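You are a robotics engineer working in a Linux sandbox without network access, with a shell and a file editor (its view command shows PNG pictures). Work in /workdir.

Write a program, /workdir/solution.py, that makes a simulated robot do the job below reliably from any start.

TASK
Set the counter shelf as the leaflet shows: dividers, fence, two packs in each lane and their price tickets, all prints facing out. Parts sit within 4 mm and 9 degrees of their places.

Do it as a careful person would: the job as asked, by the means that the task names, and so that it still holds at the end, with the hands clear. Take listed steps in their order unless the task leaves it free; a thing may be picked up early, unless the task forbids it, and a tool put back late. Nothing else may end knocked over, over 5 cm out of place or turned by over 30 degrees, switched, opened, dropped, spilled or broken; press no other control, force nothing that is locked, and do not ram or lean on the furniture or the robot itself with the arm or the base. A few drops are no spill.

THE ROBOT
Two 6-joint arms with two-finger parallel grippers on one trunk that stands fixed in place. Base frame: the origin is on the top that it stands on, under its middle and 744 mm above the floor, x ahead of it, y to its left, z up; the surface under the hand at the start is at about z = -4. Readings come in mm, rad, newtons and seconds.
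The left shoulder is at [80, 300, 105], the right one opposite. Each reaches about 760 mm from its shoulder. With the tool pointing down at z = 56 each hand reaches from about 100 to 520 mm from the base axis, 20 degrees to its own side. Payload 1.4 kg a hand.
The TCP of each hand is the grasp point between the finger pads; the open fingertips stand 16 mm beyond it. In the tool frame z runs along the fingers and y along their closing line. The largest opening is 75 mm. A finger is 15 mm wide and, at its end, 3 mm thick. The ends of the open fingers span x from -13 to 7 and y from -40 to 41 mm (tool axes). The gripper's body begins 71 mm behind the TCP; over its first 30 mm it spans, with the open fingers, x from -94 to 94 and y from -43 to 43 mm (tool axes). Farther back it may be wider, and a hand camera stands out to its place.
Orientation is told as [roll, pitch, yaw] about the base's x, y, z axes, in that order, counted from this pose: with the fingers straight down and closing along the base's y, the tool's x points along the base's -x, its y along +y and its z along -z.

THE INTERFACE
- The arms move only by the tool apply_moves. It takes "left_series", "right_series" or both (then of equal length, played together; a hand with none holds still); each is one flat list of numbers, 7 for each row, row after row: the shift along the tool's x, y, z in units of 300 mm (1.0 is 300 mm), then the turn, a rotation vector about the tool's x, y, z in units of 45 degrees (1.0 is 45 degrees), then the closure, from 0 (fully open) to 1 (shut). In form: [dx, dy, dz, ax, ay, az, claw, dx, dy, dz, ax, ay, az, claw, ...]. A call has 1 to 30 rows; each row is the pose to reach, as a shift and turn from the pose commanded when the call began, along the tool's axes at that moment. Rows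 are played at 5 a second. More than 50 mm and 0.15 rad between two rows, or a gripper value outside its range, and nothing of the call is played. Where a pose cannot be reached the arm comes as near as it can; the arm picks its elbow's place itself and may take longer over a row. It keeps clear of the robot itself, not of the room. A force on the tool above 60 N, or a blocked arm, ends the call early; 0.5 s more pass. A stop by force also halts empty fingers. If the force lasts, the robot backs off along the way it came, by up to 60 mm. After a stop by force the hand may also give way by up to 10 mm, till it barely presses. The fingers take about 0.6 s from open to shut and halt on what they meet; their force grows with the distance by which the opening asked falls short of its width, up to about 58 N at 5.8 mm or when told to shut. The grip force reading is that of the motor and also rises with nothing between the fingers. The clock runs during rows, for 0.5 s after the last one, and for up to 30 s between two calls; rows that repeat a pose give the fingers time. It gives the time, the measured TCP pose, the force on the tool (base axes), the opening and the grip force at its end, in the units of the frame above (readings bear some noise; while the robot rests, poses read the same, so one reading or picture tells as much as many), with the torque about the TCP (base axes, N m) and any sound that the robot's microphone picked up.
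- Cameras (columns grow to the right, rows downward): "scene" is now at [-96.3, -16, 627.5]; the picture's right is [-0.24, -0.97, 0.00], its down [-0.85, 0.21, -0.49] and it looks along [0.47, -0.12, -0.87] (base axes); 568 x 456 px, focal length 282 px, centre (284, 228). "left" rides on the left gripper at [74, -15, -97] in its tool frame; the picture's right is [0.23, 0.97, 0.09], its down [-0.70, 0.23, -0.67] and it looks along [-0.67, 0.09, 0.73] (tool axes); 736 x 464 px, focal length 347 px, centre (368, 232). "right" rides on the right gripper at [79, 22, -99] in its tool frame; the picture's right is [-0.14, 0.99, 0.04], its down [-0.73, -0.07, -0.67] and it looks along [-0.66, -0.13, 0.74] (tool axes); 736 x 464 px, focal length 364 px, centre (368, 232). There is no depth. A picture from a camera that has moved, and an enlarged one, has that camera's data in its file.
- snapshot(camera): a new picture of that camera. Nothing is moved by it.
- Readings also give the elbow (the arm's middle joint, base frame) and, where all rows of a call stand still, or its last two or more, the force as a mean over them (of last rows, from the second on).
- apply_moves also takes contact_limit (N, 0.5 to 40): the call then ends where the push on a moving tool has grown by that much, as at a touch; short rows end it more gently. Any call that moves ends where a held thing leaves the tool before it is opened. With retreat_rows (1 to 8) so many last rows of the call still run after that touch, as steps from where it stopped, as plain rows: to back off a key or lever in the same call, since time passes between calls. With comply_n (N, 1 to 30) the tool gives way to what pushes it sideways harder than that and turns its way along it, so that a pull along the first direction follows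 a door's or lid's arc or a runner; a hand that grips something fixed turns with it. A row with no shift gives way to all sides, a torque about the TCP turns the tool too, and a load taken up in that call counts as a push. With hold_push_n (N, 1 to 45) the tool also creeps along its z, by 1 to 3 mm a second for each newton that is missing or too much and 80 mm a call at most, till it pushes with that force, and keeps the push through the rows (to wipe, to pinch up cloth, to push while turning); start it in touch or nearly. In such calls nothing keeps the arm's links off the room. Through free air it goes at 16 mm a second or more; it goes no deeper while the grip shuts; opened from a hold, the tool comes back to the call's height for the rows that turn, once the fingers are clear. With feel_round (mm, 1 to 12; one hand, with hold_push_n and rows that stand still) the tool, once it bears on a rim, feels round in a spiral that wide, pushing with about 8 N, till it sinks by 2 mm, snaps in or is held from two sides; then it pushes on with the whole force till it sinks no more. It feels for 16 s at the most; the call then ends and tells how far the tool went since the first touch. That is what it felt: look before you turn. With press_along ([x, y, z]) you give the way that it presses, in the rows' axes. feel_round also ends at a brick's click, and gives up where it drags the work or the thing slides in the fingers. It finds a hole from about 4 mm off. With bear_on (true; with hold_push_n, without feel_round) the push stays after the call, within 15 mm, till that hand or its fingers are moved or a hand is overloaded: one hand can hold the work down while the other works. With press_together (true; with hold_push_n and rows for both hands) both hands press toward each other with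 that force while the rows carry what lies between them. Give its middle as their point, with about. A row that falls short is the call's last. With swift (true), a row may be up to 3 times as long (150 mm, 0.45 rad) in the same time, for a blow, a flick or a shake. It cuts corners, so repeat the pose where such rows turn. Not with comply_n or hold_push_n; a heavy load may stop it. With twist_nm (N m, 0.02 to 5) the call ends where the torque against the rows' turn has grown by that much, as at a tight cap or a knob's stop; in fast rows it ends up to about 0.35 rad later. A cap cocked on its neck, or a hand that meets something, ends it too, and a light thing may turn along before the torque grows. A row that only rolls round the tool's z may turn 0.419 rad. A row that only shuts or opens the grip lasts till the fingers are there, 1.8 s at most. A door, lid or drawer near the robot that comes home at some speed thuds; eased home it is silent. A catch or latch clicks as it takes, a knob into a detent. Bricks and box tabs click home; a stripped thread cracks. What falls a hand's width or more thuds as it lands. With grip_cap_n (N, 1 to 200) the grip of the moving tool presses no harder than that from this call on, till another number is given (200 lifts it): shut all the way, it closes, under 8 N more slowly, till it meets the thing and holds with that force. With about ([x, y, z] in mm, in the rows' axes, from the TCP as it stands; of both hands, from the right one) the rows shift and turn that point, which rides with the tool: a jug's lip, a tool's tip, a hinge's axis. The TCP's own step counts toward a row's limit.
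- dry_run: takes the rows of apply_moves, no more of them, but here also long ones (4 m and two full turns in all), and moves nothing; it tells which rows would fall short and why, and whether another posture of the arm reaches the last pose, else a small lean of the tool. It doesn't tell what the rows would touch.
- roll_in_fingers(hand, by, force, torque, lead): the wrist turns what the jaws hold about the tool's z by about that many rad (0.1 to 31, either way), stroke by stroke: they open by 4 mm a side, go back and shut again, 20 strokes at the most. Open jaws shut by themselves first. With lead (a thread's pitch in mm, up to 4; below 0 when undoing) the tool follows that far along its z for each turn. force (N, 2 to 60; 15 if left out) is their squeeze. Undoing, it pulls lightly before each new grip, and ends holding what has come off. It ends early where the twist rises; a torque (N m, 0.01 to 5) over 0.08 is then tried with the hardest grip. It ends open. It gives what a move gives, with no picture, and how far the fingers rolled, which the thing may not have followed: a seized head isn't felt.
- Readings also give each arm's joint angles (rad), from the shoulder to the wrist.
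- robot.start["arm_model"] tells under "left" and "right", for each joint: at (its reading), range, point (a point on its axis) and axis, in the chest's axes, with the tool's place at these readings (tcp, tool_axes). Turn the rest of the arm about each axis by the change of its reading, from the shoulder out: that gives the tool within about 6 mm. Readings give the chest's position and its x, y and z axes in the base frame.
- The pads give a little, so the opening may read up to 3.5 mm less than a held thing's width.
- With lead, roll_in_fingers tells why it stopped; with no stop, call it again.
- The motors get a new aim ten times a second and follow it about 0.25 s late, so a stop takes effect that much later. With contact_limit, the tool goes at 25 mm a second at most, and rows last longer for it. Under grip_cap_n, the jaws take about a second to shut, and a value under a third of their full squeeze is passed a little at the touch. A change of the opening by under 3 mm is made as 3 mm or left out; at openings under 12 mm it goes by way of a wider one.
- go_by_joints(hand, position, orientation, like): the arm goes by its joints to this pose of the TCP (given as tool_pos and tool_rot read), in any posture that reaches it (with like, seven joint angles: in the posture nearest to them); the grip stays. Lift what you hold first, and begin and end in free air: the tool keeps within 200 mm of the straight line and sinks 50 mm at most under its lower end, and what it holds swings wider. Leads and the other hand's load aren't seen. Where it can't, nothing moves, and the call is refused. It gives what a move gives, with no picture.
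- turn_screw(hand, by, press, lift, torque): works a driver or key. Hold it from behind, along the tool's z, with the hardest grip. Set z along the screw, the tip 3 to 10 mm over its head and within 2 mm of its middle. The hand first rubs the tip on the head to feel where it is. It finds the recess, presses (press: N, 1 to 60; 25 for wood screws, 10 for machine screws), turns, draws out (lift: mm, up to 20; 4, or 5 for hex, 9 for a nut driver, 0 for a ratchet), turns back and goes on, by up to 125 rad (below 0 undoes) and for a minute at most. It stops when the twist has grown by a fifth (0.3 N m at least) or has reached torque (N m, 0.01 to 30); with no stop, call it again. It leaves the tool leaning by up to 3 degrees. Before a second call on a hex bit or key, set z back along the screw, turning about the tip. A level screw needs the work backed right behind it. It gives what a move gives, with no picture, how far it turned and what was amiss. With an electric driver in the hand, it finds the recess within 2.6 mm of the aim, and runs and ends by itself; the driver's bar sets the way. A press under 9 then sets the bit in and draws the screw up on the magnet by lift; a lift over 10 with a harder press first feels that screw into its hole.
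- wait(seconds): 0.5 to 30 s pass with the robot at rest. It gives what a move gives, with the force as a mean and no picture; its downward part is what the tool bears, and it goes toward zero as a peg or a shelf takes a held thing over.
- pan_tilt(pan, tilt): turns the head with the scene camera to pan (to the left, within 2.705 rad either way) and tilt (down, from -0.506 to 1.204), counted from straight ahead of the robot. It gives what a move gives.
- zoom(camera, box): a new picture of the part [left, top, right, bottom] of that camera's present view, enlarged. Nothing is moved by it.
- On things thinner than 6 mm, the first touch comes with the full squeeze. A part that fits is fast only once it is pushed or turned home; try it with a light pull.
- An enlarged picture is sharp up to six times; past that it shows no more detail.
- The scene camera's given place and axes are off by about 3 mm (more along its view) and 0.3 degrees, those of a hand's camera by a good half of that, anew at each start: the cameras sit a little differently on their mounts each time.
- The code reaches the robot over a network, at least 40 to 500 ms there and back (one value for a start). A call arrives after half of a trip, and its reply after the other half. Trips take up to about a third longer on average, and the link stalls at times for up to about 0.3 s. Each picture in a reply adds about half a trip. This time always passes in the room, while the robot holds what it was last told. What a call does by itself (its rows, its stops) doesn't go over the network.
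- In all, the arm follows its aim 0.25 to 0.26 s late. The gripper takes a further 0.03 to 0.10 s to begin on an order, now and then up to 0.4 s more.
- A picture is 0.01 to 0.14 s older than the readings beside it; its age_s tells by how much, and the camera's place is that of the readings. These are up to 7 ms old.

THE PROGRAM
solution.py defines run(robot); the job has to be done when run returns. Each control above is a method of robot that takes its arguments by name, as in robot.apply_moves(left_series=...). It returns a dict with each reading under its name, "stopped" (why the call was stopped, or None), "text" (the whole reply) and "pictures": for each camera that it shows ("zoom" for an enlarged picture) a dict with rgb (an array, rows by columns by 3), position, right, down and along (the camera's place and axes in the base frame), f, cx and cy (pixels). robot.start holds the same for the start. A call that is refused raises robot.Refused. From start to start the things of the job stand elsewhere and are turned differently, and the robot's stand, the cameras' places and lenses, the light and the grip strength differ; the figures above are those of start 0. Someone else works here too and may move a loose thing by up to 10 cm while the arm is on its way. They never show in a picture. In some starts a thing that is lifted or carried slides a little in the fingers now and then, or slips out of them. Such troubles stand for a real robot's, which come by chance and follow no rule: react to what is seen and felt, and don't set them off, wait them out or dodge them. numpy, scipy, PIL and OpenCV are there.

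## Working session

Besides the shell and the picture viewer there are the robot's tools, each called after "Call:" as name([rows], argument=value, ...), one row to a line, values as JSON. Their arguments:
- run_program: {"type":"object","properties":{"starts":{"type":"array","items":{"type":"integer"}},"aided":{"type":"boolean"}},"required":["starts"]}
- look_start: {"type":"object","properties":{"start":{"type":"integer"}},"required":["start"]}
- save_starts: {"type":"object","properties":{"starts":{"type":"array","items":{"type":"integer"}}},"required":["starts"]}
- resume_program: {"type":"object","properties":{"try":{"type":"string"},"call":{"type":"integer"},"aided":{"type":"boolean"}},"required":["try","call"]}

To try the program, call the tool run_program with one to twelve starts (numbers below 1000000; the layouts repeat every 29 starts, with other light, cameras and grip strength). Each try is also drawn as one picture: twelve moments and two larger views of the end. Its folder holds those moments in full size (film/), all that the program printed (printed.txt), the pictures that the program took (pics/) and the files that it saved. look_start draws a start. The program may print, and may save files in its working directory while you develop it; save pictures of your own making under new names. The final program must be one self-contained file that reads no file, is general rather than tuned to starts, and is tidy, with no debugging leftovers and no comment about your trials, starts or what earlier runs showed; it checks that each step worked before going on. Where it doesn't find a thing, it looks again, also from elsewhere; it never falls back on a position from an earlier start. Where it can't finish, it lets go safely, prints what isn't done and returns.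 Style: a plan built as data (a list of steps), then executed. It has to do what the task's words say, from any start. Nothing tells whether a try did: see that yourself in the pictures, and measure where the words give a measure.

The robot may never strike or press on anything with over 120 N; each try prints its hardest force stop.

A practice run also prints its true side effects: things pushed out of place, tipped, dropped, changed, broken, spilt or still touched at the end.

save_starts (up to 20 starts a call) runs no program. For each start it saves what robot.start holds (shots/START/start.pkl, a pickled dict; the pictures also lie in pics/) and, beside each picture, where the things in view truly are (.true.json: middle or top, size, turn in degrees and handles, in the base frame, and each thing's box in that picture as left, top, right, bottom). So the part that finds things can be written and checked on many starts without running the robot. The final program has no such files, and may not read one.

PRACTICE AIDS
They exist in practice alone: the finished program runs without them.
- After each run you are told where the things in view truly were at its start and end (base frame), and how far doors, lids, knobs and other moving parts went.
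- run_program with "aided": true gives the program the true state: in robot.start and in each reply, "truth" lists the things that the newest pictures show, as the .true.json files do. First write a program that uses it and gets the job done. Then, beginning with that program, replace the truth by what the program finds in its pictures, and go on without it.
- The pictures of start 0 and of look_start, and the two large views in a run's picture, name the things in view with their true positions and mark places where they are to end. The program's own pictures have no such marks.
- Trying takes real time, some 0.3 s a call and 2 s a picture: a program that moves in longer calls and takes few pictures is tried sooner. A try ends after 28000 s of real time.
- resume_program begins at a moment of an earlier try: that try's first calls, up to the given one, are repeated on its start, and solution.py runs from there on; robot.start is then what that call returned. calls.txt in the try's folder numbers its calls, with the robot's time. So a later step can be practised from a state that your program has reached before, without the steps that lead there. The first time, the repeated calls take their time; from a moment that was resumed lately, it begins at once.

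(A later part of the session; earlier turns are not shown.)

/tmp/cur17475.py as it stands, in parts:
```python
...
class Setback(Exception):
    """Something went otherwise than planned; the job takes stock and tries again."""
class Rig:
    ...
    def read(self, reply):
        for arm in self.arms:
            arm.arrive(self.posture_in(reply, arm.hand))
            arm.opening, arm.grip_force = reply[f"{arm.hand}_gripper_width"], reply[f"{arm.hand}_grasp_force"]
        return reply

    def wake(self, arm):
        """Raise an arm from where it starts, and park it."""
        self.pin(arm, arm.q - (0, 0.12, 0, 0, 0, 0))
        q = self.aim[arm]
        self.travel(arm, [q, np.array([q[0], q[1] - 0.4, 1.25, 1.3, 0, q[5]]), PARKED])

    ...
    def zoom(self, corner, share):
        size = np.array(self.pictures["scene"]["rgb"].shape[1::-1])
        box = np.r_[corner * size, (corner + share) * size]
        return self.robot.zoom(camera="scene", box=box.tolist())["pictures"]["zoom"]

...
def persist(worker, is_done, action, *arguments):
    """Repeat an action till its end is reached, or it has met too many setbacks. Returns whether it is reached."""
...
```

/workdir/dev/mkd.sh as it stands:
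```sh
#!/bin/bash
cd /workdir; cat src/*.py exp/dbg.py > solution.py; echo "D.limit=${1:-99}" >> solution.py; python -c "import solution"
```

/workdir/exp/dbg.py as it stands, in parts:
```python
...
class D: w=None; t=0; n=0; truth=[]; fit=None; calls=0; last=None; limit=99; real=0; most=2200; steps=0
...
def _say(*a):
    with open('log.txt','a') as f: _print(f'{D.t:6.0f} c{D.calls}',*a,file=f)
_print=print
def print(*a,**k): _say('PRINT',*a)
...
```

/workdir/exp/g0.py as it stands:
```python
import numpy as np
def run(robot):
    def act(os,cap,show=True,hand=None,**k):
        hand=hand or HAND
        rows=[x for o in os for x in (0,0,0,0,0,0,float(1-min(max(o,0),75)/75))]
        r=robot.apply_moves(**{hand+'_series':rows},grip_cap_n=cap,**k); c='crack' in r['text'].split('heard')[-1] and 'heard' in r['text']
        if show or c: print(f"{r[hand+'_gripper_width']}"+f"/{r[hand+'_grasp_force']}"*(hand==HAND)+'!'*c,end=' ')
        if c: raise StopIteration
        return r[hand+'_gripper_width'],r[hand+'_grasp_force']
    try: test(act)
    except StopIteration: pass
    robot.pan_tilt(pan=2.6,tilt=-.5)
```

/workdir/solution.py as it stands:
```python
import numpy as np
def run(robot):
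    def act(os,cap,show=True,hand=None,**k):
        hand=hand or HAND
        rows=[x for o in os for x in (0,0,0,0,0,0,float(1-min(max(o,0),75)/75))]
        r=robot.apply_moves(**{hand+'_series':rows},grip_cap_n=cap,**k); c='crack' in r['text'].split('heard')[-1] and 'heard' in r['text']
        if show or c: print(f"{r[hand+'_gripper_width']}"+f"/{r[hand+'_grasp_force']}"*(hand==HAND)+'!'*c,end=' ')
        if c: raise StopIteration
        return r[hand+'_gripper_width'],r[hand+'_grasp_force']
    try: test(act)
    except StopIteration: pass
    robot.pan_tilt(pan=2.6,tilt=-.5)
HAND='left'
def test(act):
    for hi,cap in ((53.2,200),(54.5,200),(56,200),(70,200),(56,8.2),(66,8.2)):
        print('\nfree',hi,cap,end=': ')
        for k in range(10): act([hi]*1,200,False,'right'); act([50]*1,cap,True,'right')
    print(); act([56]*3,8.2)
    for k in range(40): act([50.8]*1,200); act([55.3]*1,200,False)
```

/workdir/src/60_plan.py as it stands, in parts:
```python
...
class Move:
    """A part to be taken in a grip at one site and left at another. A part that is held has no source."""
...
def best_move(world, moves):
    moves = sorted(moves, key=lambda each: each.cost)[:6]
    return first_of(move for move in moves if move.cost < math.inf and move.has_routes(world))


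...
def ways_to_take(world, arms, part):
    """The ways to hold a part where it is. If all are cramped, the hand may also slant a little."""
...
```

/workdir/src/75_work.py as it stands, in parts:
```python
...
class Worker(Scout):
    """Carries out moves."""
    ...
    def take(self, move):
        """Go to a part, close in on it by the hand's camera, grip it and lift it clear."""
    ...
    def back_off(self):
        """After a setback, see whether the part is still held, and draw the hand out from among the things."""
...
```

```bash
cd /workdir; for r in 86 82 80 76; do grep -m1 -A24 "MOVE \(red\|orange\) pack" runs/044_start$r/log.txt | grep "MOVE\|open" | cut -c1-110; done
```

```text
   480 c532 MOVE red pack ('left', 'relay', 5.8, [381.0, 291.0], [144.0, 16.0], 'z', [0.0, 0.0, -1.0], 'y', [0
   493 c536   open 55.1 54.6 0.1
   505 c542   open 40.1 41.7 0.1
   506 c543   open 0 37.2 8.3
   481 c375 MOVE red pack ('left', 'shelf', 1.3, [462.0, 229.0], [386.0, 37.0], 'z', [0.0, 0.47, -0.88], 'y', 
   499 c380   open 72.9 72.6 0.0
   511 c386   open 57.9 57.4 0.0
   513 c387   open 0 54.7 10.9
   473 c561 MOVE red pack ('left', 'relay', 3.5, [231.0, 494.0], [400.0, 400.0], 'z', [0.0, 0.0, -1.0], 'y', [
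   485 c565   open 53.9 54.1 0.1
   499 c573   open 38.9 39.1 0.1
   501 c574   open 0 33.8 6.8
   398 c354 MOVE red pack ('left', 'relay', 4.5, [113.0, 70.0], [208.0, 560.0], 'z', [0.0, -0.34, -0.94], 'y',
   431 c358   open 70.1 69.6 0.0
   442 c364   open 55.1 54.8 0.0
   443 c365   open 0 50.8 9.0
```

```bash
cd /workdir; cat exp/g0.py - > solution.py <<'E'
HAND='left'
def test(act):
    W=55.6
    act([60]*3,200)
    for hi,lo,cap in ((.5,-60,8.2),(1.5,-60,8.2),(2.5,-60,8.2),(3.5,-60,8.2),(4.5,-60,8.2),(1.5,-60,4),(1.5,-60,1),(.5,-60,1),(2.5,-60,1),(2.2,-1,200),(1.7,-1.5,200),(1.7,-1.5,8.2)):
        print('\n',hi,lo,cap,end=': ')
        for k in range(8):
            act([W+9],200,False); print(act([W+hi],200,False)[0],end='>'); act([W+lo]*3,cap)
E
```

```text
(no output)
```

Call:
resume_program(try="044_start82", call=385)

```text
start 82: the program ran to its end; ended at 925 s after 290 calls; force stops 0; side effects: lane tape is still touched; picture: runs/049_start82/film.png
truly, at the start (base frame, mm): counter shelf middle [326.0, -68.0, 64.0], turned -96.0 degrees; shelf divider middle [298.0, 243.0, 27.0], turned -98.0 degrees; shelf divider middle [288.0, 214.0, 27.0], turned -87.0 degrees; shelf divider middle [285.0, 177.0, 27.0], turned -103.0 degrees; front fence middle [222.0, -47.0, 21.0], turned -98.0 degrees; tape pack middle [143.0, -435.0, 38.0], turned -50.0 degrees; tape pack middle [459.0, 225.0, 38.0], turned -107.0 degrees; red price ticket middle [222.0, -353.0, 21.0], turned -104.0 degrees; crayon box middle [494.0, -454.0, 46.0], turned 101.0 degrees; crayon box middle [541.0, 240.0, 46.0], turned -95.0 degrees; yellow price ticket middle [246.0, -270.0, 21.0], turned -98.0 degrees; chalk box middle [463.0, 51.0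, 42.0], turned 117.0 degrees; chalk box middle [399.0, -286.0, 42.0], turned -79.0 degrees; blue price ticket middle [194.0, -350.0, 21.0], turned -102.0 degrees; glue stick pack middle [471.0, -159.0, 44.0], turned -70.0 degrees; glue stick pack middle [382.0, 268.0, 44.0], turned -109.0 degrees
truly, at the end (base frame, mm): tape pack middle [459.0, 224.0, 38.0], turned -107.0 degrees; crayon box middle [541.0, 240.0, 46.0], turned -95.0 degrees; chalk box middle [463.0, 51.0, 42.0], turned 117.0 degrees; glue stick pack middle [382.0, 268.0, 44.0], turned -109.0 degrees; tester sign middle [544.0, 413.0, 59.0], turned -98.0 degrees; leaflet middle [626.0, -85.0, 129.0], turned -98.0 degrees
60.4/0.0 
 0.5 -60 8.2: 56.6>54.7/6.9 55.9>54.7/11.3 55.9>54.7/11.5 55.9>54.7/10.5 55.9>54.7/10.4 55.9>54.7/10.9 55.9>54.7/10.3 55.9>54.7/10.9 
 1.5 -60 8.2: 56.6>54.7/10.8 56.6>54.7/10.1 56.6>54.7/10.5 56.6>54.7/6.5 56.6>54.7/10.9 56.6>54.7/5.7 56.6>54.7/10.5 56.6>54.7/11.3 
 2.5 -60 8.2: 57.8>54.7/10.8 57.8>54.7/10.5 57.8>54.7/11.1 57.8>54.7/10.4 57.8>54.7/10.6 57.8>54.7/11.1 57.8>54.7/10.3 57.8>54.7/10.9 
 3.5 -60 8.2: 58.5>54.7/9.7 58.5>54.7/10.4 58.5>54.7/10.7 58.5>54.7/10.9 58.5>54.7/9.7 58.5>54.7/10.4 58.5>54.7/10.2 58.5>54.7/10.4 
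 4.5 -60 8.2: 59.7>54.7/10.2 59.7>54.7/6.4 59.7>54.7/5.4 59.7>54.7/10.8 59.7>54.7/6.5 59.7>54.7/5.7 59.7>54.7/11.0 59.7>54.7/10.2 
 1.5 -60 4: 56.6>54.7/5.7 56.6>54.7/5.4 57.0>54.7/5.6 56.6>54.7/5.3 57.0>54.7/5.8 57.0>54.7/5.6 56.6>54.7/6.1 56.6>54.7/5.4 
 1.5 -60 1: 57.0>54.7/5.0 56.6>54.7/4.7 56.6>54.7/4.8 56.6>54.7/5.8 56.6>54.7/5.8 56.6>54.7/5.4 56.6>54.7/6.0 56.6>54.7/5.2 
 0.5 -60 1: 55.9>54.7/4.8 55.9>54.7/5.8 55.9>54.7/5.1 55.9>54.7/5.2 55.9>54.7/4.8 55.9>54.7/5.4 55.9>54.7/5.4 55.9>54.7/5.4 
 2.5 -60 1: 57.8>54.7/5.2 57.8>54.7/5.5 57.8>54.7/5.3 57.8>54.7/4.9 57.8>54.7/4.9 57.8>54.7/5.0 57.8>54.7/5.6 57.8>54.7/4.6 
 2.2 -1 200: 57.8>55.1/1.0 58.1>55.1/0.3 58.1>55.1/0.0 58.1>55.1/0.1 58.1>55.1/0.1 58.1>55.1/0.1 58.1>55.1/0.0 58.1>55.1/0.1 
 1.7 -1.5 200: 57.0>54.7/4.0 57.0>54.7/5.7 57.0>54.7/4.8 57.0>54.7/4.9 57.0>54.7/4.9 57.0>54.7/4.8 57.0>54.7/4.7 57.0>54.7/4.9 
 1.7 -1.5 8.2: 57.0>54.7/4.9 57.0>54.7/5.1 57.0>54.7/5.5 57.0>54.7/5.1 57.0>54.0/49.3 57.8>54.0/48.4 57.8>54.0/47.8 57.8>54.0/48.3
```

```bash
cd /workdir; cat exp/g0.py - > solution.py <<'E'
HAND='left'
def test(act):
    W=52
    act([56]*3,8.2)
    for hi,lo,cap in ((1.5,-60,1),(.8,-60,1),(2.2,-60,1),(3,-60,1),(4,-60,1),(1.5,-60,4),(.8,-60,4),(2.2,-60,4),(3,-60,4),(4,-60,4),(1.5,-60,6),(3,-60,6),(1.5,-60,7.9),(1.5,-60,8.2)):
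        print('\n',hi,lo,cap,end=': ')
        for k in range(6):
            act([W+9],8.2,False); o=act([W+hi],200,False)[0]; k or print(o,end='> '); act([W+lo]*3,cap)
E
```

```text
(no output)
```

Call:
resume_program(try="045_start110", call=1405)

```text
start 110: the program ran to its end; ended at 1263 s after 5 calls; force stops 0; side effects: lane glue broken; lane glue is still touched; picture: runs/050_start110/film.png
truly, at the start (base frame, mm): counter shelf middle [314.0, -103.0, 56.0], turned -83.0 degrees; shelf divider middle [273.0, 237.0, 21.0], turned -108.0 degrees; shelf divider middle [236.0, 203.0, 21.0], turned -95.0 degrees; shelf divider middle [255.0, 163.0, 21.0], turned -88.0 degrees; front fence middle [198.0, -56.0, 15.0], turned -96.0 degrees; tape pack middle [233.0, -474.0, 31.0], turned 171.0 degrees; tape pack middle [552.0, 246.0, 31.0], turned -144.0 degrees; crayon box middle [119.0, -24.0, 39.0], turned -112.0 degrees; crayon box middle [0.0, -161.0, 39.0], turned -141.0 degrees; yellow price ticket middle [211.0, -291.0, 15.0], turned -98.0 degrees; chalk box middle [442.0, -171.0, 35.0], turned -153.0 degrees; chalk box middle [357.0, -364.0, 35.0], turned 85.0 degrees; blue price ticket middle [179.0, -283.0, 15.0], turned -96.0 degrees; glue stick pack middle [365.0, 170.0, 37.0], turned -42.0 degrees; glue stick pack middle [441.0, 149.0, 37.0], turned 53.0 degrees; tester sign middle [506.0, 361.0, 52.0], turned -96.0 degrees
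truly, at the end (base frame, mm): counter shelf middle [314.0, -103.0, 56.0], turned -83.0 degrees; glue stick pack middle [441.0, 148.0, 37.0], turned 53.0 degrees; leaflet middle [603.0, -107.0, 133.0], turned -96.0 degrees
57.4/0.0 
 1.5 -60 1: 53.5> 45.2/0.1!
```

```bash
cd /workdir; cat exp/g0.py - > solution.py <<'E'
HAND='left'
def test(act):
    W=52
    act([60]*3,8.2)
    for hi,lo,cap in ((2,-60,8.2),(3,-60,8.2),(1,-60,8.2),(4,-60,8.2),(5,-60,8.2),(7,-60,8.2),(2.5,-60,8.2)):
        print('\n',hi,lo,cap,end=': ')
        for k in range(6):
            act([W+11],8.2,False); o=act([W+hi],200,False)[0]; k or print(o,end='> '); act([W+lo]*3,cap)
E
```

```text
(no output)
```

Call:
resume_program(try="045_start110", call=1405)

```text
start 110: the program ran to its end; ended at 1323 s after 56 calls; force stops 0; side effects: lane glue broken; lane glue is still touched; picture: runs/051_start110/film.png
truly, at the start (base frame, mm): counter shelf middle [314.0, -103.0, 56.0], turned -83.0 degrees; shelf divider middle [273.0, 237.0, 21.0], turned -108.0 degrees; shelf divider middle [236.0, 203.0, 21.0], turned -95.0 degrees; shelf divider middle [255.0, 163.0, 21.0], turned -88.0 degrees; front fence middle [198.0, -56.0, 15.0], turned -96.0 degrees; tape pack middle [233.0, -474.0, 31.0], turned 171.0 degrees; tape pack middle [552.0, 246.0, 31.0], turned -144.0 degrees; crayon box middle [119.0, -24.0, 39.0], turned -112.0 degrees; crayon box middle [0.0, -161.0, 39.0], turned -141.0 degrees; yellow price ticket middle [211.0, -291.0, 15.0], turned -98.0 degrees; chalk box middle [442.0, -171.0, 35.0], turned -153.0 degrees; chalk box middle [357.0, -364.0, 35.0], turned 85.0 degrees; blue price ticket middle [179.0, -283.0, 15.0], turned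 -96.0 degrees; glue stick pack middle [365.0, 170.0, 37.0], turned -42.0 degrees; glue stick pack middle [441.0, 149.0, 37.0], turned 53.0 degrees; tester sign middle [506.0, 361.0, 52.0], turned -96.0 degrees
truly, at the end (base frame, mm): counter shelf middle [314.0, -103.0, 56.0], turned -83.0 degrees; glue stick pack middle [441.0, 148.0, 37.0], turned 53.0 degrees; leaflet middle [603.0, -107.0, 133.0], turned -96.0 degrees
60.4/0.0 
 2 -60 8.2: 54.5> 51.2/4.6 50.5/9.3 49.8/9.5 50.2/8.6 49.5/10.3 49.8/4.8 
 3 -60 8.2: 54.8> 49.8/5.3 48.8/10.5 49.2/7.3 48.8/10.2 48.8/10.4 48.8/7.7 
 1 -60 8.2: 52.8> 48.8/9.0 48.8/8.8 48.2/10.1 48.5/7.2 48.5/9.5 44.2/0.1!
```

```bash
cd /workdir; cat exp/g0.py - > solution.py <<'E'
HAND='left'
def test(act):
    act([60]*3,8.2); act([56],200)
    for lo,n in ((52.2,3),(51.8,8),(51.5,15),(51.2,15),(50.9,15),(50.6,15),(50.3,15)):
        print('\n',lo,end=': ')
        for k in range(n):
            o=act([lo+3.3],200,False)[0]; print(o,end='>'); act([lo],200)
E
```

```text
(no output)
```

Call:
resume_program(try="045_start110", call=1405)

```text
start 110: the program ran to its end; ended at 1288 s after 29 calls; force stops 0; side effects: lane glue broken; the hand isn't clear of lane glue; picture: runs/052_start110/film.png
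truly, at the start (base frame, mm): counter shelf middle [314.0, -103.0, 56.0], turned -83.0 degrees; shelf divider middle [273.0, 237.0, 21.0], turned -108.0 degrees; shelf divider middle [236.0, 203.0, 21.0], turned -95.0 degrees; shelf divider middle [255.0, 163.0, 21.0], turned -88.0 degrees; front fence middle [198.0, -56.0, 15.0], turned -96.0 degrees; tape pack middle [233.0, -474.0, 31.0], turned 171.0 degrees; tape pack middle [552.0, 246.0, 31.0], turned -144.0 degrees; crayon box middle [119.0, -24.0, 39.0], turned -112.0 degrees; crayon box middle [0.0, -161.0, 39.0], turned -141.0 degrees; yellow price ticket middle [211.0, -291.0, 15.0], turned -98.0 degrees; chalk box middle [442.0, -171.0, 35.0], turned -153.0 degrees; chalk box middle [357.0, -364.0, 35.0], turned 85.0 degrees; blue price ticket middle [179.0, -283.0, 15.0], turned -96.0 degrees; glue stick pack middle [365.0, 170.0, 37.0], turned -42.0 degrees; glue stick pack middle [441.0, 149.0, 37.0], turned 53.0 degrees; tester sign middle [506.0, 361.0, 52.0], turned -96.0 degrees
truly, at the end (base frame, mm): counter shelf middle [314.0, -103.0, 56.0], turned -83.0 degrees; glue stick pack middle [441.0, 148.0, 37.0], turned 53.0 degrees; leaflet middle [603.0, -107.0, 133.0], turned -96.0 degrees
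60.4/0.0 56.4/0.0 
 52.2: 56.4>52.5/0.3 55.4>52.5/0.1 55.4>52.5/0.0 
 51.8: 55.4>51.8/2.0 54.8>51.8/1.6 54.8>52.1/0.8 55.1>52.1/1.0 55.1>52.1/0.1 55.4>52.1/0.0 55.4>52.1/0.0 55.4>52.1/0.2 
 51.5: 55.4>51.8/1.9 54.8>51.2/0.0!
```

```bash
cd /workdir; tail -n 4 runs/041_start32/solution.py | cut -c1-400; cat > solution.py <<'E'
def run(robot):
    def go(h,o,cap,d=0):
        return robot.apply_moves(**{h+'_series':[d,0,0,0,0,0,float(1-o/75)]},grip_cap_n=cap)
    def trace(h,o,cap,n,d):
        r=go(h,o,200); t=r['time']; print('\n',h,cap,r[h+'_gripper_width'],end=': '); r=go(h,0,cap,d)
        for k in range(n):
            print(f"{r['time']-t:.1f} {r[h+'_gripper_width']}/{r[h+'_grasp_force']}"+'!'*('heard: crack' in r['text']),end=', ')
            r=robot.zoom(camera='scene',box=[0,0,100,80])
            if h+'_gripper_width' not in r: r=robot.snapshot(camera='scene')
    for k,cap in enumerate((4,7.9,8.0,12)): trace('right',70,cap,9,.01*(-1)**k)
    trace('left',72,8.0,12,.002)
    robot.pan_tilt(pan=2.6,tilt=-.5)
E
```

```text
    _say('TRY',w.move.part,round(W,1),play,cap,len(rows(W,play)),' '.join(out))
    raise Setback('test')
Worker.close_on_part=close_on_part
D.reps=10; D.rel=0; D.colours=('red','orange'); S=lambda W,p:[0]*3; D.ways=[(2.5,8.2,S),(18,8.2,S),(7,8.0,S),(7,8.2,lambda W,p:list(np.linspace(W+p,0,16)[1:])),(7,10,S)]
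```

Call:
resume_program(try="045_start110", call=1405)

```text
start 110: the program crashed; ended at 1258 s after 4 calls; force stops 0; side effects: the hand isn't clear of lane glue; picture: runs/053_start110/film.png
truly, at the start (base frame, mm): counter shelf middle [314.0, -103.0, 56.0], turned -83.0 degrees; shelf divider middle [273.0, 237.0, 21.0], turned -108.0 degrees; shelf divider middle [236.0, 203.0, 21.0], turned -95.0 degrees; shelf divider middle [255.0, 163.0, 21.0], turned -88.0 degrees; front fence middle [198.0, -56.0, 15.0], turned -96.0 degrees; tape pack middle [233.0, -474.0, 31.0], turned 171.0 degrees; tape pack middle [552.0, 246.0, 31.0], turned -144.0 degrees; crayon box middle [119.0, -24.0, 39.0], turned -112.0 degrees; crayon box middle [0.0, -161.0, 39.0], turned -141.0 degrees; yellow price ticket middle [211.0, -291.0, 15.0], turned -98.0 degrees; chalk box middle [442.0, -171.0, 35.0], turned -153.0 degrees; chalk box middle [357.0, -364.0, 35.0], turned 85.0 degrees; blue price ticket middle [179.0, -283.0, 15.0], turned -96.0 degrees; glue stick pack middle [365.0, 170.0, 37.0], turned -42.0 degrees; glue stick pack middle [441.0, 149.0, 37.0], turned 53.0 degrees; tester sign middle [506.0, 361.0, 52.0], turned -96.0 degrees
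truly, at the end (base frame, mm): counter shelf middle [314.0, -103.0, 56.0], turned -83.0 degrees; shelf divider middle [334.0, -100.0, 31.0], turned -83.0 degrees; shelf divider middle [328.0, -32.0, 31.0], turned -83.0 degrees; front fence middle [286.0, -106.0, 25.0], turned -83.0 degrees; tape pack middle [345.0, 3.0, 47.0], turned -83.0 degrees; tape pack middle [302.0, -2.0, 47.0], turned -83.0 degrees; red price ticket middle [219.0, -368.0, 15.0], turned -96.0 degrees; crayon box middle [129.0, -23.0, 11.0], turned -97.0 degrees; crayon box middle [354.0, -63.0, 55.0], turned -83.0 degrees; yellow price ticket middle [211.0, -291.0, 15.0], turned -98.0 degrees; chalk box middle [319.0, -137.0, 51.0], turned -84.0 degrees; chalk box middle [361.0, -131.0, 51.0], turned -83.0 degrees; blue price ticket middle [179.0, -283.0, 15.0], turned -96.0 degrees; glue stick pack middle [369.0, -198.0, 53.0], turned -83.0 degrees; glue stick pack middle [441.0, 149.0, 37.0], turned 53.0 degrees; orange price ticket middle [192.0, -354.0, 15.0], turned -81.0 degrees

 right 4 70.0: 2.2 42.2/0.1, Traceback (most recent call last):
  File "<frozen runpy>", line 203, in _run_module_as_main
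  File "<frozen runpy>", line 88, in _run_code
  File "solution.py", line 10, in run
    for k,cap in enumerate((4,7.9,8.0,12)): trace('right',70,cap,9,.01*(-1)**k)
                                            ~~~~~^^^^^^^^^^^^^^^^^^^^^^^^^^^^^^
  File "solution.py", line 7, in trace
    print(f"{r['time']-t:.1f} {r[h+'_gripper_width']}/{r[h+'_grasp_force']}"+'!'*('heard: crack' in r['text']),end=', ')
             ~^^^^^^^^
KeyError: 'time'
```

```bash
cd /workdir; cat > exp/e36.py <<'E'

def _act(w,arm,openings,cap):
    rows=[x for o in openings for x in (0,0,0,0,0,0,float(1-min(max(o,0),75)/75))]
    r=w.rig.read(w.rig.robot.apply_moves(**{arm.hand+'_series':rows},grip_cap_n=cap)); w.rig.closure[arm]=rows[-1]
    if r['stopped']: w.rig.aim[arm]=arm.q; w.rig.adrift.add(arm)
    return 'heard: crack' in r['text']
def close_on_part(w):
    arm,W=w.move.arm,w.move.grip.width; ways=D.sets[D.k%len(D.sets)]; D.k+=1; out=[]; rng=np.random.default_rng()
    for name in [n for k in range(D.reps) for n in rng.permutation(ways)]:
        crack=False
        for o,cap in WAYS[name](W): o0=arm.opening; t=D.t; crack|=_act(w,arm,o,cap)
        out.append((str(name),round(o0-W,1),arm.opening,arm.grip_force,round(D.t-t,1),crack))
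        if crack: break
        W=.6*W+.4*(arm.opening+arm.grip_force/5); _act(w,arm,[W+14],200)
    with open('grips.txt','a') as f: _print(__import__('json').dumps([str(w.move.part),round(w.move.grip.width,1),out]),file=f)
    _act(w,arm,[W+14],200)
    raise Setback('test')
Worker.close_on_part=close_on_part
def _run(robot):
    w=Worker(robot); world=w.world; D.k=int(w.rig.pictures['scene']['rgb'].sum())%4
    for arm in w.rig.arms: w.rig.wake(arm)
    persist(w,lambda:world.lanes,Worker.survey)
    for arm in w.rig.arms: persist(w,lambda:arm.sightings>=5,Worker.calibrate,arm)
    for arm in w.rig.arms: arm.is_allowed=lambda *a:False
    for part in [p for p in world.loose if p.kind=='pack' and p.colour in ('red','orange')]:
        try:
            takes=ways_to_take(world,w.rig.arms,part)
            move=best_move(world,[Move(room.arm,part,grip,site,site,cost+grip.cost+(grip.width<43)) for cost,room,grip,site in takes])
            if move: w.take(move)
        except Setback as s: _say('PRINT',s); w.back_off()
    D.truth=[]; robot.pan_tilt(pan=2.6,tilt=-.5)
def _way(g,cap,pre=200): return lambda W:[([W+g],pre),([0],cap)]
E
grep -n "^def ways_to_take" -A14 src/60_plan.py; grep -n "^def best_move" -A3 src/60_plan.py; grep -n "^class Move" -A10 src/60_plan.py
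dev/mkd.sh; cat exp/e36.py - >> solution.py <<'E'
WAYS={'A':_way(3,8.2,8.2),'B':_way(5.5,8.0),'C':_way(9,8.0),'D':_way(6,6.5),'E':_way(6,3)}
D.sets=[list('ABC'),list('ABC'),list('BDE')]; D.reps=14
E
python -c "import solution"
```

```text
265:def ways_to_take(world, arms, part):
266-    """The ways to hold a part where it is. If all are cramped, the hand may also slant a little."""
267-    ways = ways_to_hold(world, arms, part, Site(world, part, part.at))
268-    for slant in (-0.06, 0.06) if min(way[0] for way in ways) > 2.5 else ():
269-        site = Site(world, part, part.at, slant)
270-        ways += [(cost + 0.3, *rest) for cost, *rest in ways_to_hold(world, arms, part, site)]
271-    return ways
272-
273-
274-def choose_move(world, arms, parts, seat, begun=None):
275-    """The best move that brings one of these parts to its seat in the shelf, or to a spot on the way there.
276-
277-    With a move that is begun, the part stays in its grip.
278-    """
279-    moves, options = [], []
254:def best_move(world, moves):
255-    moves = sorted(moves, key=lambda each: each.cost)[:6]
256-    return first_of(move for move in moves if move.cost < math.inf and move.has_routes(world))
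257-
194:class Move:
195-    """A part to be taken in a grip at one site and left at another. A part that is held has no source."""
196-    arm: Arm
197-    part: Thing
198-    grip: Grip
199-    source: Site
200-    target: Site
201-    cost: float
202-
203-    def present_hold(self, world):
204-        """The one way to hold the part that is left once it is in the fingers."""
```

Call:
run_program(starts=[32,49,51,52,61,64,66,80,87,110,58,63], aided=true)

```text
start 32: the program ran to its end; ended at 486 s after 386 calls; force stops 0; side effects: lane tape broken; picture: runs/054_start32/film.png
truly, at the start (base frame, mm): counter shelf middle [290.0, -272.0, 58.0], turned -99.0 degrees; shelf divider middle [223.0, -5.0, 22.0], turned -93.0 degrees; shelf divider middle [221.0, -46.0, 22.0], turned -93.0 degrees; shelf divider middle [216.0, -76.0, 22.0], turned -96.0 degrees; front fence middle [174.0, -299.0, 15.0], turned -93.0 degrees; tape pack middle [439.0, -139.0, 32.0], turned 68.0 degrees; tape pack middle [203.0, 47.0, 32.0], turned -157.0 degrees; red price ticket middle [175.0, -609.0, 15.0], turned -101.0 degrees; crayon box middle [412.0, -364.0, 40.0], turned -149.0 degrees; crayon box middle [85.0, -577.0, 40.0], turned 87.0 degrees; yellow price ticket middle [196.0, -608.0, 15.0], turned -103.0 degrees; chalk box middle [355.0, -541.0, 36.0], turned -159.0 degrees; chalk box middle [368.0, -46.0, 36.0], turned 149.0 degrees; blue price ticket middle [218.0, -520.0, 15.0], turned -93.0 degrees; glue stick pack middle [245.0, -676.0, 38.0], turned 44.0 degrees; glue stick pack middle [35.0, -489.0, 38.0], turned 102.0 degrees
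truly, at the end (base frame, mm): counter shelf middle [290.0, -272.0, 58.0], turned -99.0 degrees; shelf divider middle [223.0, -5.0, 22.0], turned -93.0 degrees; shelf divider middle [221.0, -46.0, 22.0], turned -93.0 degrees; shelf divider middle [216.0, -76.0, 22.0], turned -96.0 degrees; tape pack middle [440.0, -138.0, 32.0], turned 68.0 degrees; tape pack middle [203.0, 47.0, 32.0], turned -157.0 degrees; red price ticket middle [175.0, -609.0, 15.0], turned -101.0 degrees; crayon box middle [85.0, -577.0, 40.0], turned 87.0 degrees; yellow price ticket middle [196.0, -608.0, 15.0], turned -103.0 degrees; chalk box middle [368.0, -46.0, 36.0], turned 149.0 degrees; glue stick pack middle [243.0, -676.0, 38.0], turned 44.0 degrees; glue stick pack middle [36.0, -490.0, 38.0], turned 103.0 degrees
cpu 27 calls 382
judge 0 ['divider ([-111.3, -126.0, -9.6], 3.0, 0)', 'divider ([-182.0, -126.0, -9.6], 3.0, 0)']

start 49: the program ran to its end; ended at 411 s after 311 calls; force stops 0; side effects: lane tape broken; lane glue broken; picture: runs/054_start49/film.png
truly, at the start (base frame, mm): counter shelf middle [347.0, 1.0, 61.0], turned -71.0 degrees; shelf divider middle [245.0, 255.0, 26.0], turned -93.0 degrees; shelf divider middle [243.0, 215.0, 26.0], turned -83.0 degrees; shelf divider middle [236.0, 174.0, 26.0], turned -88.0 degrees; front fence middle [228.0, -53.0, 20.0], turned -85.0 degrees; tape pack middle [478.0, 271.0, 36.0], turned -53.0 degrees; tape pack middle [85.0, 128.0, 36.0], turned 14.0 degrees; red price ticket middle [308.0, -347.0, 20.0], turned -85.0 degrees; crayon box middle [458.0, -340.0, 44.0], turned 58.0 degrees; crayon box middle [333.0, 274.0, 44.0], turned 137.0 degrees; yellow price ticket middle [301.0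, -268.0, 20.0], turned 95.0 degrees; chalk box middle [140.0, -19.0, 40.0], turned 13.0 degrees; chalk box middle [374.0, -266.0, 40.0], turned 174.0 degrees; blue price ticket middle [279.0, -347.0, 20.0], turned 97.0 degrees; glue stick pack middle [320.0, -446.0, 42.0], turned -59.0 degrees; glue stick pack middle [492.0, -15.0, 42.0], turned -68.0 degrees
truly, at the end (base frame, mm): counter shelf middle [347.0, 1.0, 61.0], turned -71.0 degrees; tape pack middle [477.0, 272.0, 36.0], turned -53.0 degrees; red price ticket middle [308.0, -347.0, 20.0], turned -85.0 degrees; crayon box middle [458.0, -340.0, 44.0], turned 58.0 degrees; crayon box middle [333.0, 274.0, 44.0], turned 137.0 degrees; yellow price ticket middle [301.0, -268.0, 20.0], turned 95.0 degrees; chalk box middle [374.0, -266.0, 40.0], turned 174.0 degrees; blue price ticket middle [279.0, -347.0, 20.0], turned 97.0 degrees; glue stick pack middle [320.0, -446.0, 42.0], turned -59.0 degrees; glue stick pack middle [492.0, -15.0, 42.0], turned -67.0 degrees; orange price ticket middle [262.0, -272.0, 20.0], turned -83.0 degrees
cpu 24 calls 307
judge 0 ['divider ([-131.9, -70.0, -9.0], -17.0, 0)', 'divider ([-199.7, -70.0, -9.0], -17.0, 0)']

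start 51: the program ran to its end; ended at 476 s after 360 calls; force stops 0; side effects: lane tape broken; lane tape broken; the hand isn't clear of lane shelf; picture: runs/054_start51/film.png
truly, at the start (base frame, mm): counter shelf middle [293.0, 113.0, 56.0], turned -95.0 degrees; shelf divider middle [265.0, 386.0, 22.0], turned -99.0 degrees; shelf divider middle [257.0, 351.0, 22.0], turned -96.0 degrees; shelf divider middle [244.0, 312.0, 22.0], turned -90.0 degrees; front fence middle [192.0, 78.0, 17.0], turned -94.0 degrees; tape pack middle [496.0, 366.0, 32.0], turned 70.0 degrees; tape pack middle [233.0, 490.0, 32.0], turned 162.0 degrees; red price ticket middle [229.0, -136.0, 17.0], turned 86.0 degrees; crayon box middle [407.0, 275.0, 39.0], turned -147.0 degrees; crayon box middle [508.0, -256.0, 39.0], turned 96.0 degrees; yellow price ticket middle [197.0, -208.0, 17.0], turned 92.0 degrees; chalk box middle [386.0, -275.0, 36.0], turned -25.0 degrees; chalk box middle [70.0, -144.0, 36.0], turned 159.0 degrees; blue price ticket middle [175.0, -141.0, 17.0], turned 86.0 degrees; glue stick pack middle [408.0, 155.0, 38.0], turned -23.0 degrees; glue stick pack middle [414.0, 60.0, 38.0], turned 112.0 degrees
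truly, at the end (base frame, mm): counter shelf middle [293.0, 113.0, 56.0], turned -95.0 degrees; shelf divider middle [265.0, 386.0, 22.0], turned -99.0 degrees; shelf divider middle [257.0, 351.0, 22.0], turned -96.0 degrees; shelf divider middle [244.0, 312.0, 22.0], turned -90.0 degrees; tape pack middle [497.0, 368.0, 32.0], turned 70.0 degrees; tape pack middle [232.0, 490.0, 32.0], turned 163.0 degrees; crayon box middle [407.0, 275.0, 39.0], turned -147.0 degrees; glue stick pack middle [408.0, 155.0, 38.0], turned -23.0 degrees; leaflet middle [569.0, 48.0, 131.0], turned -96.0 degrees; tester sign middle [485.0, 568.0, 58.0], turned -94.0 degrees; orange swirl top middle [434.0, 579.0, 13.0], turned -153.0 degrees
cpu 23 calls 356
judge 0 ['divider ([-129.0, -86.6, -9.3], 5.0, 0)', 'divider ([-194.0, -86.6, -9.3], 5.0, 0)']

start 52: the program ran to its end; ended at 514 s after 333 calls; force stops 0; side effects: lane tape broken; lane tape broken; lane glue broken; picture: runs/054_start52/film.png
truly, at the start (base frame, mm): counter shelf middle [314.0, -103.0, 56.0], turned -83.0 degrees; shelf divider middle [273.0, 237.0, 21.0], turned -108.0 degrees; shelf divider middle [236.0, 203.0, 21.0], turned -95.0 degrees; shelf divider middle [255.0, 163.0, 21.0], turned -88.0 degrees; front fence middle [198.0, -56.0, 15.0], turned -96.0 degrees; tape pack middle [233.0, -474.0, 31.0], turned 171.0 degrees; tape pack middle [552.0, 246.0, 31.0], turned -144.0 degrees; red price ticket middle [219.0, -368.0, 15.0], turned -96.0 degrees; crayon box middle [119.0, -24.0, 39.0], turned -112.0 degrees; crayon box middle [0.0, -161.0, 39.0], turned -141.0 degrees; yellow price ticket middle [211.0, -291.0, 15.0], turned -98.0 degrees; chalk box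 middle [442.0, -171.0, 35.0], turned -153.0 degrees; chalk box middle [357.0, -364.0, 35.0], turned 85.0 degrees; blue price ticket middle [179.0, -283.0, 15.0], turned -96.0 degrees; glue stick pack middle [365.0, 170.0, 37.0], turned -42.0 degrees; glue stick pack middle [441.0, 149.0, 37.0], turned 53.0 degrees
truly, at the end (base frame, mm): counter shelf middle [314.0, -103.0, 56.0], turned -83.0 degrees; tape pack middle [551.0, 247.0, 31.0], turned -144.0 degrees; glue stick pack middle [364.0, 171.0, 37.0], turned -42.0 degrees; glue stick pack middle [443.0, 150.0, 37.0], turned 53.0 degrees; tester sign middle [506.0, 361.0, 52.0], turned -96.0 degrees; leaflet middle [603.0, -107.0, 133.0], turned -96.0 degrees
cpu 24 calls 329
judge 0 ['divider ([-202.9, -47.6, -9.1], -5.0, 0)', 'divider ([-271.2, -47.6, -9.1], -5.0, 0)']

start 61: the program ran to its end; ended at 409 s after 285 calls; force stops 0; side effects: lane tape broken; lane glue broken; picture: runs/054_start61/film.png
truly, at the start (base frame, mm): counter shelf middle [290.0, -272.0, 58.0], turned -99.0 degrees; shelf divider middle [223.0, -5.0, 22.0], turned -93.0 degrees; shelf divider middle [221.0, -46.0, 22.0], turned -93.0 degrees; shelf divider middle [216.0, -76.0, 22.0], turned -96.0 degrees; front fence middle [174.0, -299.0, 15.0], turned -93.0 degrees; tape pack middle [439.0, -139.0, 32.0], turned 68.0 degrees; tape pack middle [203.0, 47.0, 32.0], turned -157.0 degrees; red price ticket middle [175.0, -609.0, 15.0], turned -101.0 degrees; crayon box middle [412.0, -364.0, 40.0], turned -149.0 degrees; crayon box middle [85.0, -577.0, 40.0], turned 87.0 degrees; yellow price ticket middle [196.0, -608.0, 15.0], turned -103.0 degrees; chalk box middle [355.0, -541.0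, 36.0], turned -159.0 degrees; chalk box middle [368.0, -46.0, 36.0], turned 149.0 degrees; blue price ticket middle [218.0, -520.0, 15.0], turned -93.0 degrees; glue stick pack middle [245.0, -676.0, 38.0], turned 44.0 degrees; glue stick pack middle [35.0, -489.0, 38.0], turned 102.0 degrees
truly, at the end (base frame, mm): counter shelf middle [290.0, -272.0, 58.0], turned -99.0 degrees; shelf divider middle [223.0, -5.0, 22.0], turned -93.0 degrees; shelf divider middle [221.0, -46.0, 22.0], turned -93.0 degrees; shelf divider middle [216.0, -76.0, 22.0], turned -96.0 degrees; tape pack middle [440.0, -138.0, 32.0], turned 68.0 degrees; tape pack middle [203.0, 47.0, 32.0], turned -157.0 degrees; crayon box middle [85.0, -577.0, 40.0], turned 87.0 degrees; chalk box middle [368.0, -46.0, 36.0], turned 149.0 degrees; glue stick pack middle [35.0, -489.0, 38.0], turned 102.0 degrees
cpu 26 calls 281
judge 0 ['divider ([-111.3, -126.0, -9.6], 3.0, 0)', 'divider ([-182.0, -126.0, -9.6], 3.0, 0)']

start 64: the program ran to its end; ended at 488 s after 347 calls; force stops 0; side effects: lane tape broken; picture: runs/054_start64/film.png
truly, at the start (base frame, mm): counter shelf middle [301.0, -35.0, 63.0], turned -97.0 degrees; shelf divider middle [250.0, 266.0, 28.0], turned -97.0 degrees; shelf divider middle [232.0, 240.0, 28.0], turned -86.0 degrees; shelf divider middle [249.0, 184.0, 28.0], turned -97.0 degrees; front fence middle [181.0, -24.0, 22.0], turned -97.0 degrees; tape pack middle [3.0, -126.0, 38.0], turned -103.0 degrees; tape pack middle [332.0, -415.0, 38.0], turned 94.0 degrees; red price ticket middle [174.0, -324.0, 22.0], turned 77.0 degrees; crayon box middle [502.0, 265.0, 46.0], turned 57.0 degrees; crayon box middle [417.0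, -41.0, 46.0], turned 92.0 degrees; yellow price ticket middle [175.0, -237.0, 22.0], turned -103.0 degrees; chalk box middle [380.0, 265.0, 42.0], turned -121.0 degrees; chalk box middle [355.0, 152.0, 42.0], turned 150.0 degrees; blue price ticket middle [201.0, -328.0, 22.0], turned 83.0 degrees; glue stick pack middle [412.0, -162.0, 44.0], turned -140.0 degrees; glue stick pack middle [313.0, -256.0, 44.0], turned -128.0 degrees
truly, at the end (base frame, mm): counter shelf middle [301.0, -35.0, 63.0], turned -97.0 degrees; front fence middle [181.0, -24.0, 22.0], turned -97.0 degrees; tape pack middle [332.0, -415.0, 38.0], turned 94.0 degrees; red price ticket middle [174.0, -324.0, 22.0], turned 77.0 degrees; yellow price ticket middle [175.0, -237.0, 22.0], turned -103.0 degrees; glue stick pack middle [412.0, -162.0, 44.0], turned -140.0 degrees; glue stick pack middle [313.0, -256.0, 44.0], turned -128.0 degrees; orange price ticket middle [209.0, -256.0, 22.0], turned -95.0 degrees; leaflet middle [570.0, -84.0, 123.0], turned -97.0 degrees
cpu 23 calls 343
judge 0 ['divider ([-142.2, -100.0, -9.7], 0.0, 0)', 'divider ([-211.0, -100.0, -9.7], 0.0, 0)']

start 66: the program ran to its end; ended at 273 s after 167 calls; force stops 0; side effects: lane tape broken; lane glue broken; lane glue broken; picture: runs/054_start66/film.png
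truly, at the start (base frame, mm): counter shelf middle [343.0, 172.0, 52.0], turned -107.0 degrees; shelf divider middle [202.0, 457.0, 20.0], turned -85.0 degrees; shelf divider middle [215.0, 420.0, 20.0], turned -85.0 degrees; shelf divider middle [225.0, 373.0, 20.0], turned -77.0 degrees; front fence middle [205.0, 175.0, 14.0], turned -82.0 degrees; tape pack middle [437.0, -210.0, 29.0], turned -38.0 degrees; tape pack middle [433.0, 6.0, 29.0], turned 49.0 degrees; red price ticket middle [269.0, -62.0, 14.0], turned -83.0 degrees; crayon box middle [367.0, 517.0, 36.0], turned 19.0 degrees; crayon box middle [134.0, -148.0, 36.0], turned -140.0 degrees; yellow price ticket middle [236.0, -61.0, 14.0], turned -100.0 degrees; chalk box middle [295.0, 419.0, 33.0], turned -129.0 degrees; chalk box middle [227.0, 540.0, 33.0], turned 123.0 degrees; blue price ticket middle [222.0, -138.0, 14.0], turned 92.0 degrees; glue stick pack middle [74.0, 461.0, 35.0], turned -45.0 degrees; glue stick pack middle [142.0, -53.0, 35.0], turned -177.0 degrees
truly, at the end (base frame, mm): shelf divider middle [202.0, 457.0, 20.0], turned -85.0 degrees; shelf divider middle [215.0, 420.0, 20.0], turned -85.0 degrees; shelf divider middle [225.0, 373.0, 20.0], turned -77.0 degrees; crayon box middle [367.0, 517.0, 36.0], turned 19.0 degrees; chalk box middle [295.0, 419.0, 33.0], turned -129.0 degrees; chalk box middle [227.0, 540.0, 33.0], turned 123.0 degrees; glue stick pack middle [74.0, 461.0, 35.0], turned -45.0 degrees; red swirl top middle [136.0, 656.0, 10.0], turned 80.0 degrees; blue swirl top middle [239.0, 655.0, 10.0], turned 57.0 degrees; orange swirl top middle [356.0, 652.0, 10.0], turned -155.0 degrees; tester sign middle [402.0, 684.0, 51.0], turned -85.0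 degrees
cpu 25 calls 163
judge 0 ['divider ([-93.7, -191.8, -7.6], 30.0, 0)', 'divider ([-157.7, -191.8, -7.6], 30.0, 0)']

start 80: the program ran to its end; ended at 391 s after 272 calls; force stops 0; side effects: lane tape broken; lane tape broken; lane glue broken; the hand isn't clear of lane shelf; picture: runs/054_start80/film.png
truly, at the start (base frame, mm): counter shelf middle [293.0, 113.0, 56.0], turned -95.0 degrees; shelf divider middle [265.0, 386.0, 22.0], turned -99.0 degrees; shelf divider middle [257.0, 351.0, 22.0], turned -96.0 degrees; shelf divider middle [244.0, 312.0, 22.0], turned -90.0 degrees; front fence middle [192.0, 78.0, 17.0], turned -94.0 degrees; tape pack middle [496.0, 366.0, 32.0], turned 70.0 degrees; tape pack middle [233.0, 490.0, 32.0], turned 162.0 degrees; red price ticket middle [229.0, -136.0, 17.0], turned 86.0 degrees; crayon box middle [407.0, 275.0, 39.0], turned -147.0 degrees; crayon box middle [508.0, -256.0, 39.0], turned 96.0 degrees; yellow price ticket middle [197.0, -208.0, 17.0], turned 92.0 degrees; chalk box middle [386.0, -275.0, 36.0], turned -25.0 degrees; chalk box middle [70.0, -144.0, 36.0], turned 159.0 degrees; blue price ticket middle [175.0, -141.0, 17.0], turned 86.0 degrees; glue stick pack middle [408.0, 155.0, 38.0], turned -23.0 degrees; glue stick pack middle [414.0, 60.0, 38.0], turned 112.0 degrees
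truly, at the end (base frame, mm): counter shelf middle [293.0, 113.0, 56.0], turned -95.0 degrees; shelf divider middle [265.0, 386.0, 22.0], turned -99.0 degrees; shelf divider middle [257.0, 351.0, 22.0], turned -96.0 degrees; shelf divider middle [244.0, 312.0, 22.0], turned -90.0 degrees; tape pack middle [497.0, 367.0, 32.0], turned 70.0 degrees; tape pack middle [233.0, 490.0, 32.0], turned 163.0 degrees; crayon box middle [407.0, 275.0, 39.0], turned -147.0 degrees; glue stick pack middle [408.0, 155.0, 38.0], turned -23.0 degrees; leaflet middle [569.0, 48.0, 131.0], turned -96.0 degrees; tester sign middle [485.0, 568.0, 58.0], turned -94.0 degrees
cpu 24 calls 268
judge 0 ['divider ([-129.0, -86.6, -9.3], 5.0, 0)', 'divider ([-194.0, -86.6, -9.3], 5.0, 0)']

start 87: the program ran to its end; ended at 389 s after 294 calls; force stops 0; side effects: lane tape broken; lane tape broken; lane glue broken; lane glue broken; picture: runs/054_start87/film.png
truly, at the start (base frame, mm): counter shelf middle [297.0, -155.0, 56.0], turned 176.0 degrees; shelf divider middle [192.0, 202.0, 23.0], turned -93.0 degrees; shelf divider middle [203.0, 166.0, 23.0], turned -94.0 degrees; shelf divider middle [196.0, 133.0, 23.0], turned -89.0 degrees; front fence middle [140.0, -96.0, 17.0], turned -94.0 degrees; tape pack middle [251.0, -270.0, 33.0], turned 116.0 degrees; tape pack middle [66.0, 111.0, 33.0], turned 29.0 degrees; crayon box middle [-25.0, -228.0, 40.0], turned 33.0 degrees; crayon box middle [410.0, -415.0, 40.0], turned 101.0 degrees; yellow price ticket middle [147.0, -311.0, 17.0], turned -98.0 degrees; chalk box middle [231.0, 269.0, 36.0], turned -44.0 degrees; chalk box middle [66.0, -142.0, 36.0], turned 41.0 degrees; glue stick pack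 middle [293.0, 123.0, 38.0], turned 116.0 degrees; glue stick pack middle [198.0, -506.0, 38.0], turned 161.0 degrees; orange price ticket middle [176.0, -322.0, 17.0], turned 86.0 degrees; tester sign middle [433.0, 383.0, 53.0], turned -94.0 degrees
truly, at the end (base frame, mm): shelf divider middle [192.0, 202.0, 23.0], turned -93.0 degrees; shelf divider middle [203.0, 166.0, 23.0], turned -94.0 degrees; shelf divider middle [196.0, 133.0, 23.0], turned -89.0 degrees; chalk box middle [231.0, 269.0, 36.0], turned -44.0 degrees; glue stick pack middle [293.0, 122.0, 38.0], turned 115.0 degrees; blue swirl top middle [296.0, 436.0, 14.0], turned 5.0 degrees; leaflet middle [548.0, -127.0, 125.0], turned -94.0 degrees; orange swirl top middle [373.0, 455.0, 14.0], turned 118.0 degrees; yellow swirl top middle [269.0, 491.0, 14.0], turned -84.0 degrees
cpu 25 calls 290
judge 0 ['divider ([184.9, -300.4, -8.6], -85.0, 0)', 'divider ([120.8, -300.4, -8.6], -85.0, 0)']

start 110: the program ran to its end; ended at 477 s after 334 calls; force stops 0; side effects: lane tape broken; lane tape broken; lane glue broken; picture: runs/054_start110/film.png
truly, at the start (base frame, mm): counter shelf middle [314.0, -103.0, 56.0], turned -83.0 degrees; shelf divider middle [273.0, 237.0, 21.0], turned -108.0 degrees; shelf divider middle [236.0, 203.0, 21.0], turned -95.0 degrees; shelf divider middle [255.0, 163.0, 21.0], turned -88.0 degrees; front fence middle [198.0, -56.0, 15.0], turned -96.0 degrees; tape pack middle [233.0, -474.0, 31.0], turned 171.0 degrees; tape pack middle [552.0, 246.0, 31.0], turned -144.0 degrees; crayon box middle [119.0, -24.0, 39.0], turned -112.0 degrees; crayon box middle [0.0, -161.0, 39.0], turned -141.0 degrees; yellow price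 ticket middle [211.0, -291.0, 15.0], turned -98.0 degrees; chalk box middle [442.0, -171.0, 35.0], turned -153.0 degrees; chalk box middle [357.0, -364.0, 35.0], turned 85.0 degrees; blue price ticket middle [179.0, -283.0, 15.0], turned -96.0 degrees; glue stick pack middle [365.0, 170.0, 37.0], turned -42.0 degrees; glue stick pack middle [441.0, 149.0, 37.0], turned 53.0 degrees; tester sign middle [506.0, 361.0, 52.0], turned -96.0 degrees
truly, at the end (base frame, mm): tape pack middle [551.0, 247.0, 31.0], turned -144.0 degrees; glue stick pack middle [365.0, 170.0, 37.0], turned -42.0 degrees; glue stick pack middle [442.0, 149.0, 37.0], turned 53.0 degrees; leaflet middle [603.0, -107.0, 133.0], turned -96.0 degrees
cpu 24 calls 330
judge 0 ['divider ([-202.9, -47.6, -9.1], -5.0, 0)', 'divider ([-271.2, -47.6, -9.1], -5.0, 0)']

start 58: the program ran to its end; ended at 375 s after 261 calls; force stops 0; side effects: lane tape broken; lane tape broken; lane glue broken; lane glue broken; picture: runs/054_start58/film.png
truly, at the start (base frame, mm): counter shelf middle [297.0, -155.0, 56.0], turned 176.0 degrees; shelf divider middle [192.0, 202.0, 23.0], turned -93.0 degrees; shelf divider middle [203.0, 166.0, 23.0], turned -94.0 degrees; shelf divider middle [196.0, 133.0, 23.0], turned -89.0 degrees; front fence middle [140.0, -96.0, 17.0], turned -94.0 degrees; tape pack middle [251.0, -270.0, 33.0], turned 116.0 degrees; tape pack middle [66.0, 111.0, 33.0], turned 29.0 degrees; crayon box middle [-25.0, -228.0, 40.0], turned 33.0 degrees; crayon box middle [410.0, -415.0, 40.0], turned 101.0 degrees; yellow price ticket middle [147.0, -311.0, 17.0], turned -98.0 degrees; chalk box middle [231.0, 269.0, 36.0], turned -44.0 degrees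; chalk box middle [66.0, -142.0, 36.0], turned 41.0 degrees; glue stick pack middle [293.0, 123.0, 38.0], turned 116.0 degrees; glue stick pack middle [198.0, -506.0, 38.0], turned 161.0 degrees; orange price ticket middle [176.0, -322.0, 17.0], turned 86.0 degrees; tester sign middle [433.0, 383.0, 53.0], turned -94.0 degrees
truly, at the end (base frame, mm): shelf divider middle [192.0, 202.0, 23.0], turned -93.0 degrees; shelf divider middle [203.0, 166.0, 23.0], turned -94.0 degrees; shelf divider middle [196.0, 133.0, 23.0], turned -89.0 degrees; chalk box middle [231.0, 269.0, 36.0], turned -44.0 degrees; blue price ticket middle [125.0, -393.0, 17.0], turned 86.0 degrees; glue stick pack middle [293.0, 123.0, 38.0], turned 115.0 degrees; glue stick pack middle [197.0, -506.0, 38.0], turned 161.0 degrees
cpu 26 calls 257
judge 0 ['divider ([184.9, -300.4, -8.6], -85.0, 0)', 'divider ([120.8, -300.4, -8.6], -85.0, 0)']

start 63: the program ran to its end; ended at 589 s after 414 calls; force stops 0; side effects: lane tape broken; lane tape broken; lane glue broken; picture: runs/054_start63/film.png
truly, at the start (base frame, mm): counter shelf middle [372.0, 165.0, 58.0], turned -89.0 degrees; shelf divider middle [286.0, 426.0, 23.0], turned -95.0 degrees; shelf divider middle [252.0, 388.0, 23.0], turned -89.0 degrees; shelf divider middle [257.0, 352.0, 23.0], turned -82.0 degrees; front fence middle [225.0, 125.0, 17.0], turned -93.0 degrees; tape pack middle [329.0, -282.0, 33.0], turned 137.0 degrees; tape pack middle [107.0, -5.0, 33.0], turned -57.0 degrees; red price ticket middle [268.0, -98.0, 17.0], turned -93.0 degrees; crayon box middle [169.0, 406.0, 41.0], turned 61.0 degrees; crayon box middle [515.0, -240.0, 41.0], turned -140.0 degrees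; yellow price ticket middle [254.0, -186.0, 17.0], turned -87.0 degrees; chalk box middle [173.0, 229.0, 37.0], turned -3.0 degrees; chalk box middle [491.0, 68.0, 37.0], turned -170.0 degrees; blue price ticket middle [232.0, -93.0, 17.0], turned -100.0 degrees; glue stick pack middle [403.0, 512.0, 39.0], turned -1.0 degrees; glue stick pack middle [482.0, -161.0, 39.0], turned 156.0 degrees
truly, at the end (base frame, mm): glue stick pack middle [402.0, 512.0, 39.0], turned -1.0 degrees; blue swirl top middle [332.0, 590.0, 13.0], turned 31.0 degrees; tester sign middle [504.0, 612.0, 50.0], turned -93.0 degrees; orange swirl top middle [454.0, 616.0, 13.0], turned 138.0 degrees; red swirl top middle [264.0, 588.0, 13.0], turned 44.0 degrees; yellow swirl top middle [410.0, 717.0, 13.0], turned -106.0 degrees; tester stand middle [333.0, 911.0, 16.0], turned -93.0 degrees
cpu 24 calls 410
judge 0 ['divider ([-121.8, -132.8, -9.3], 7.0, 0)', 'divider ([-189.0, -132.8, -9.3], 7.0, 0)']
```

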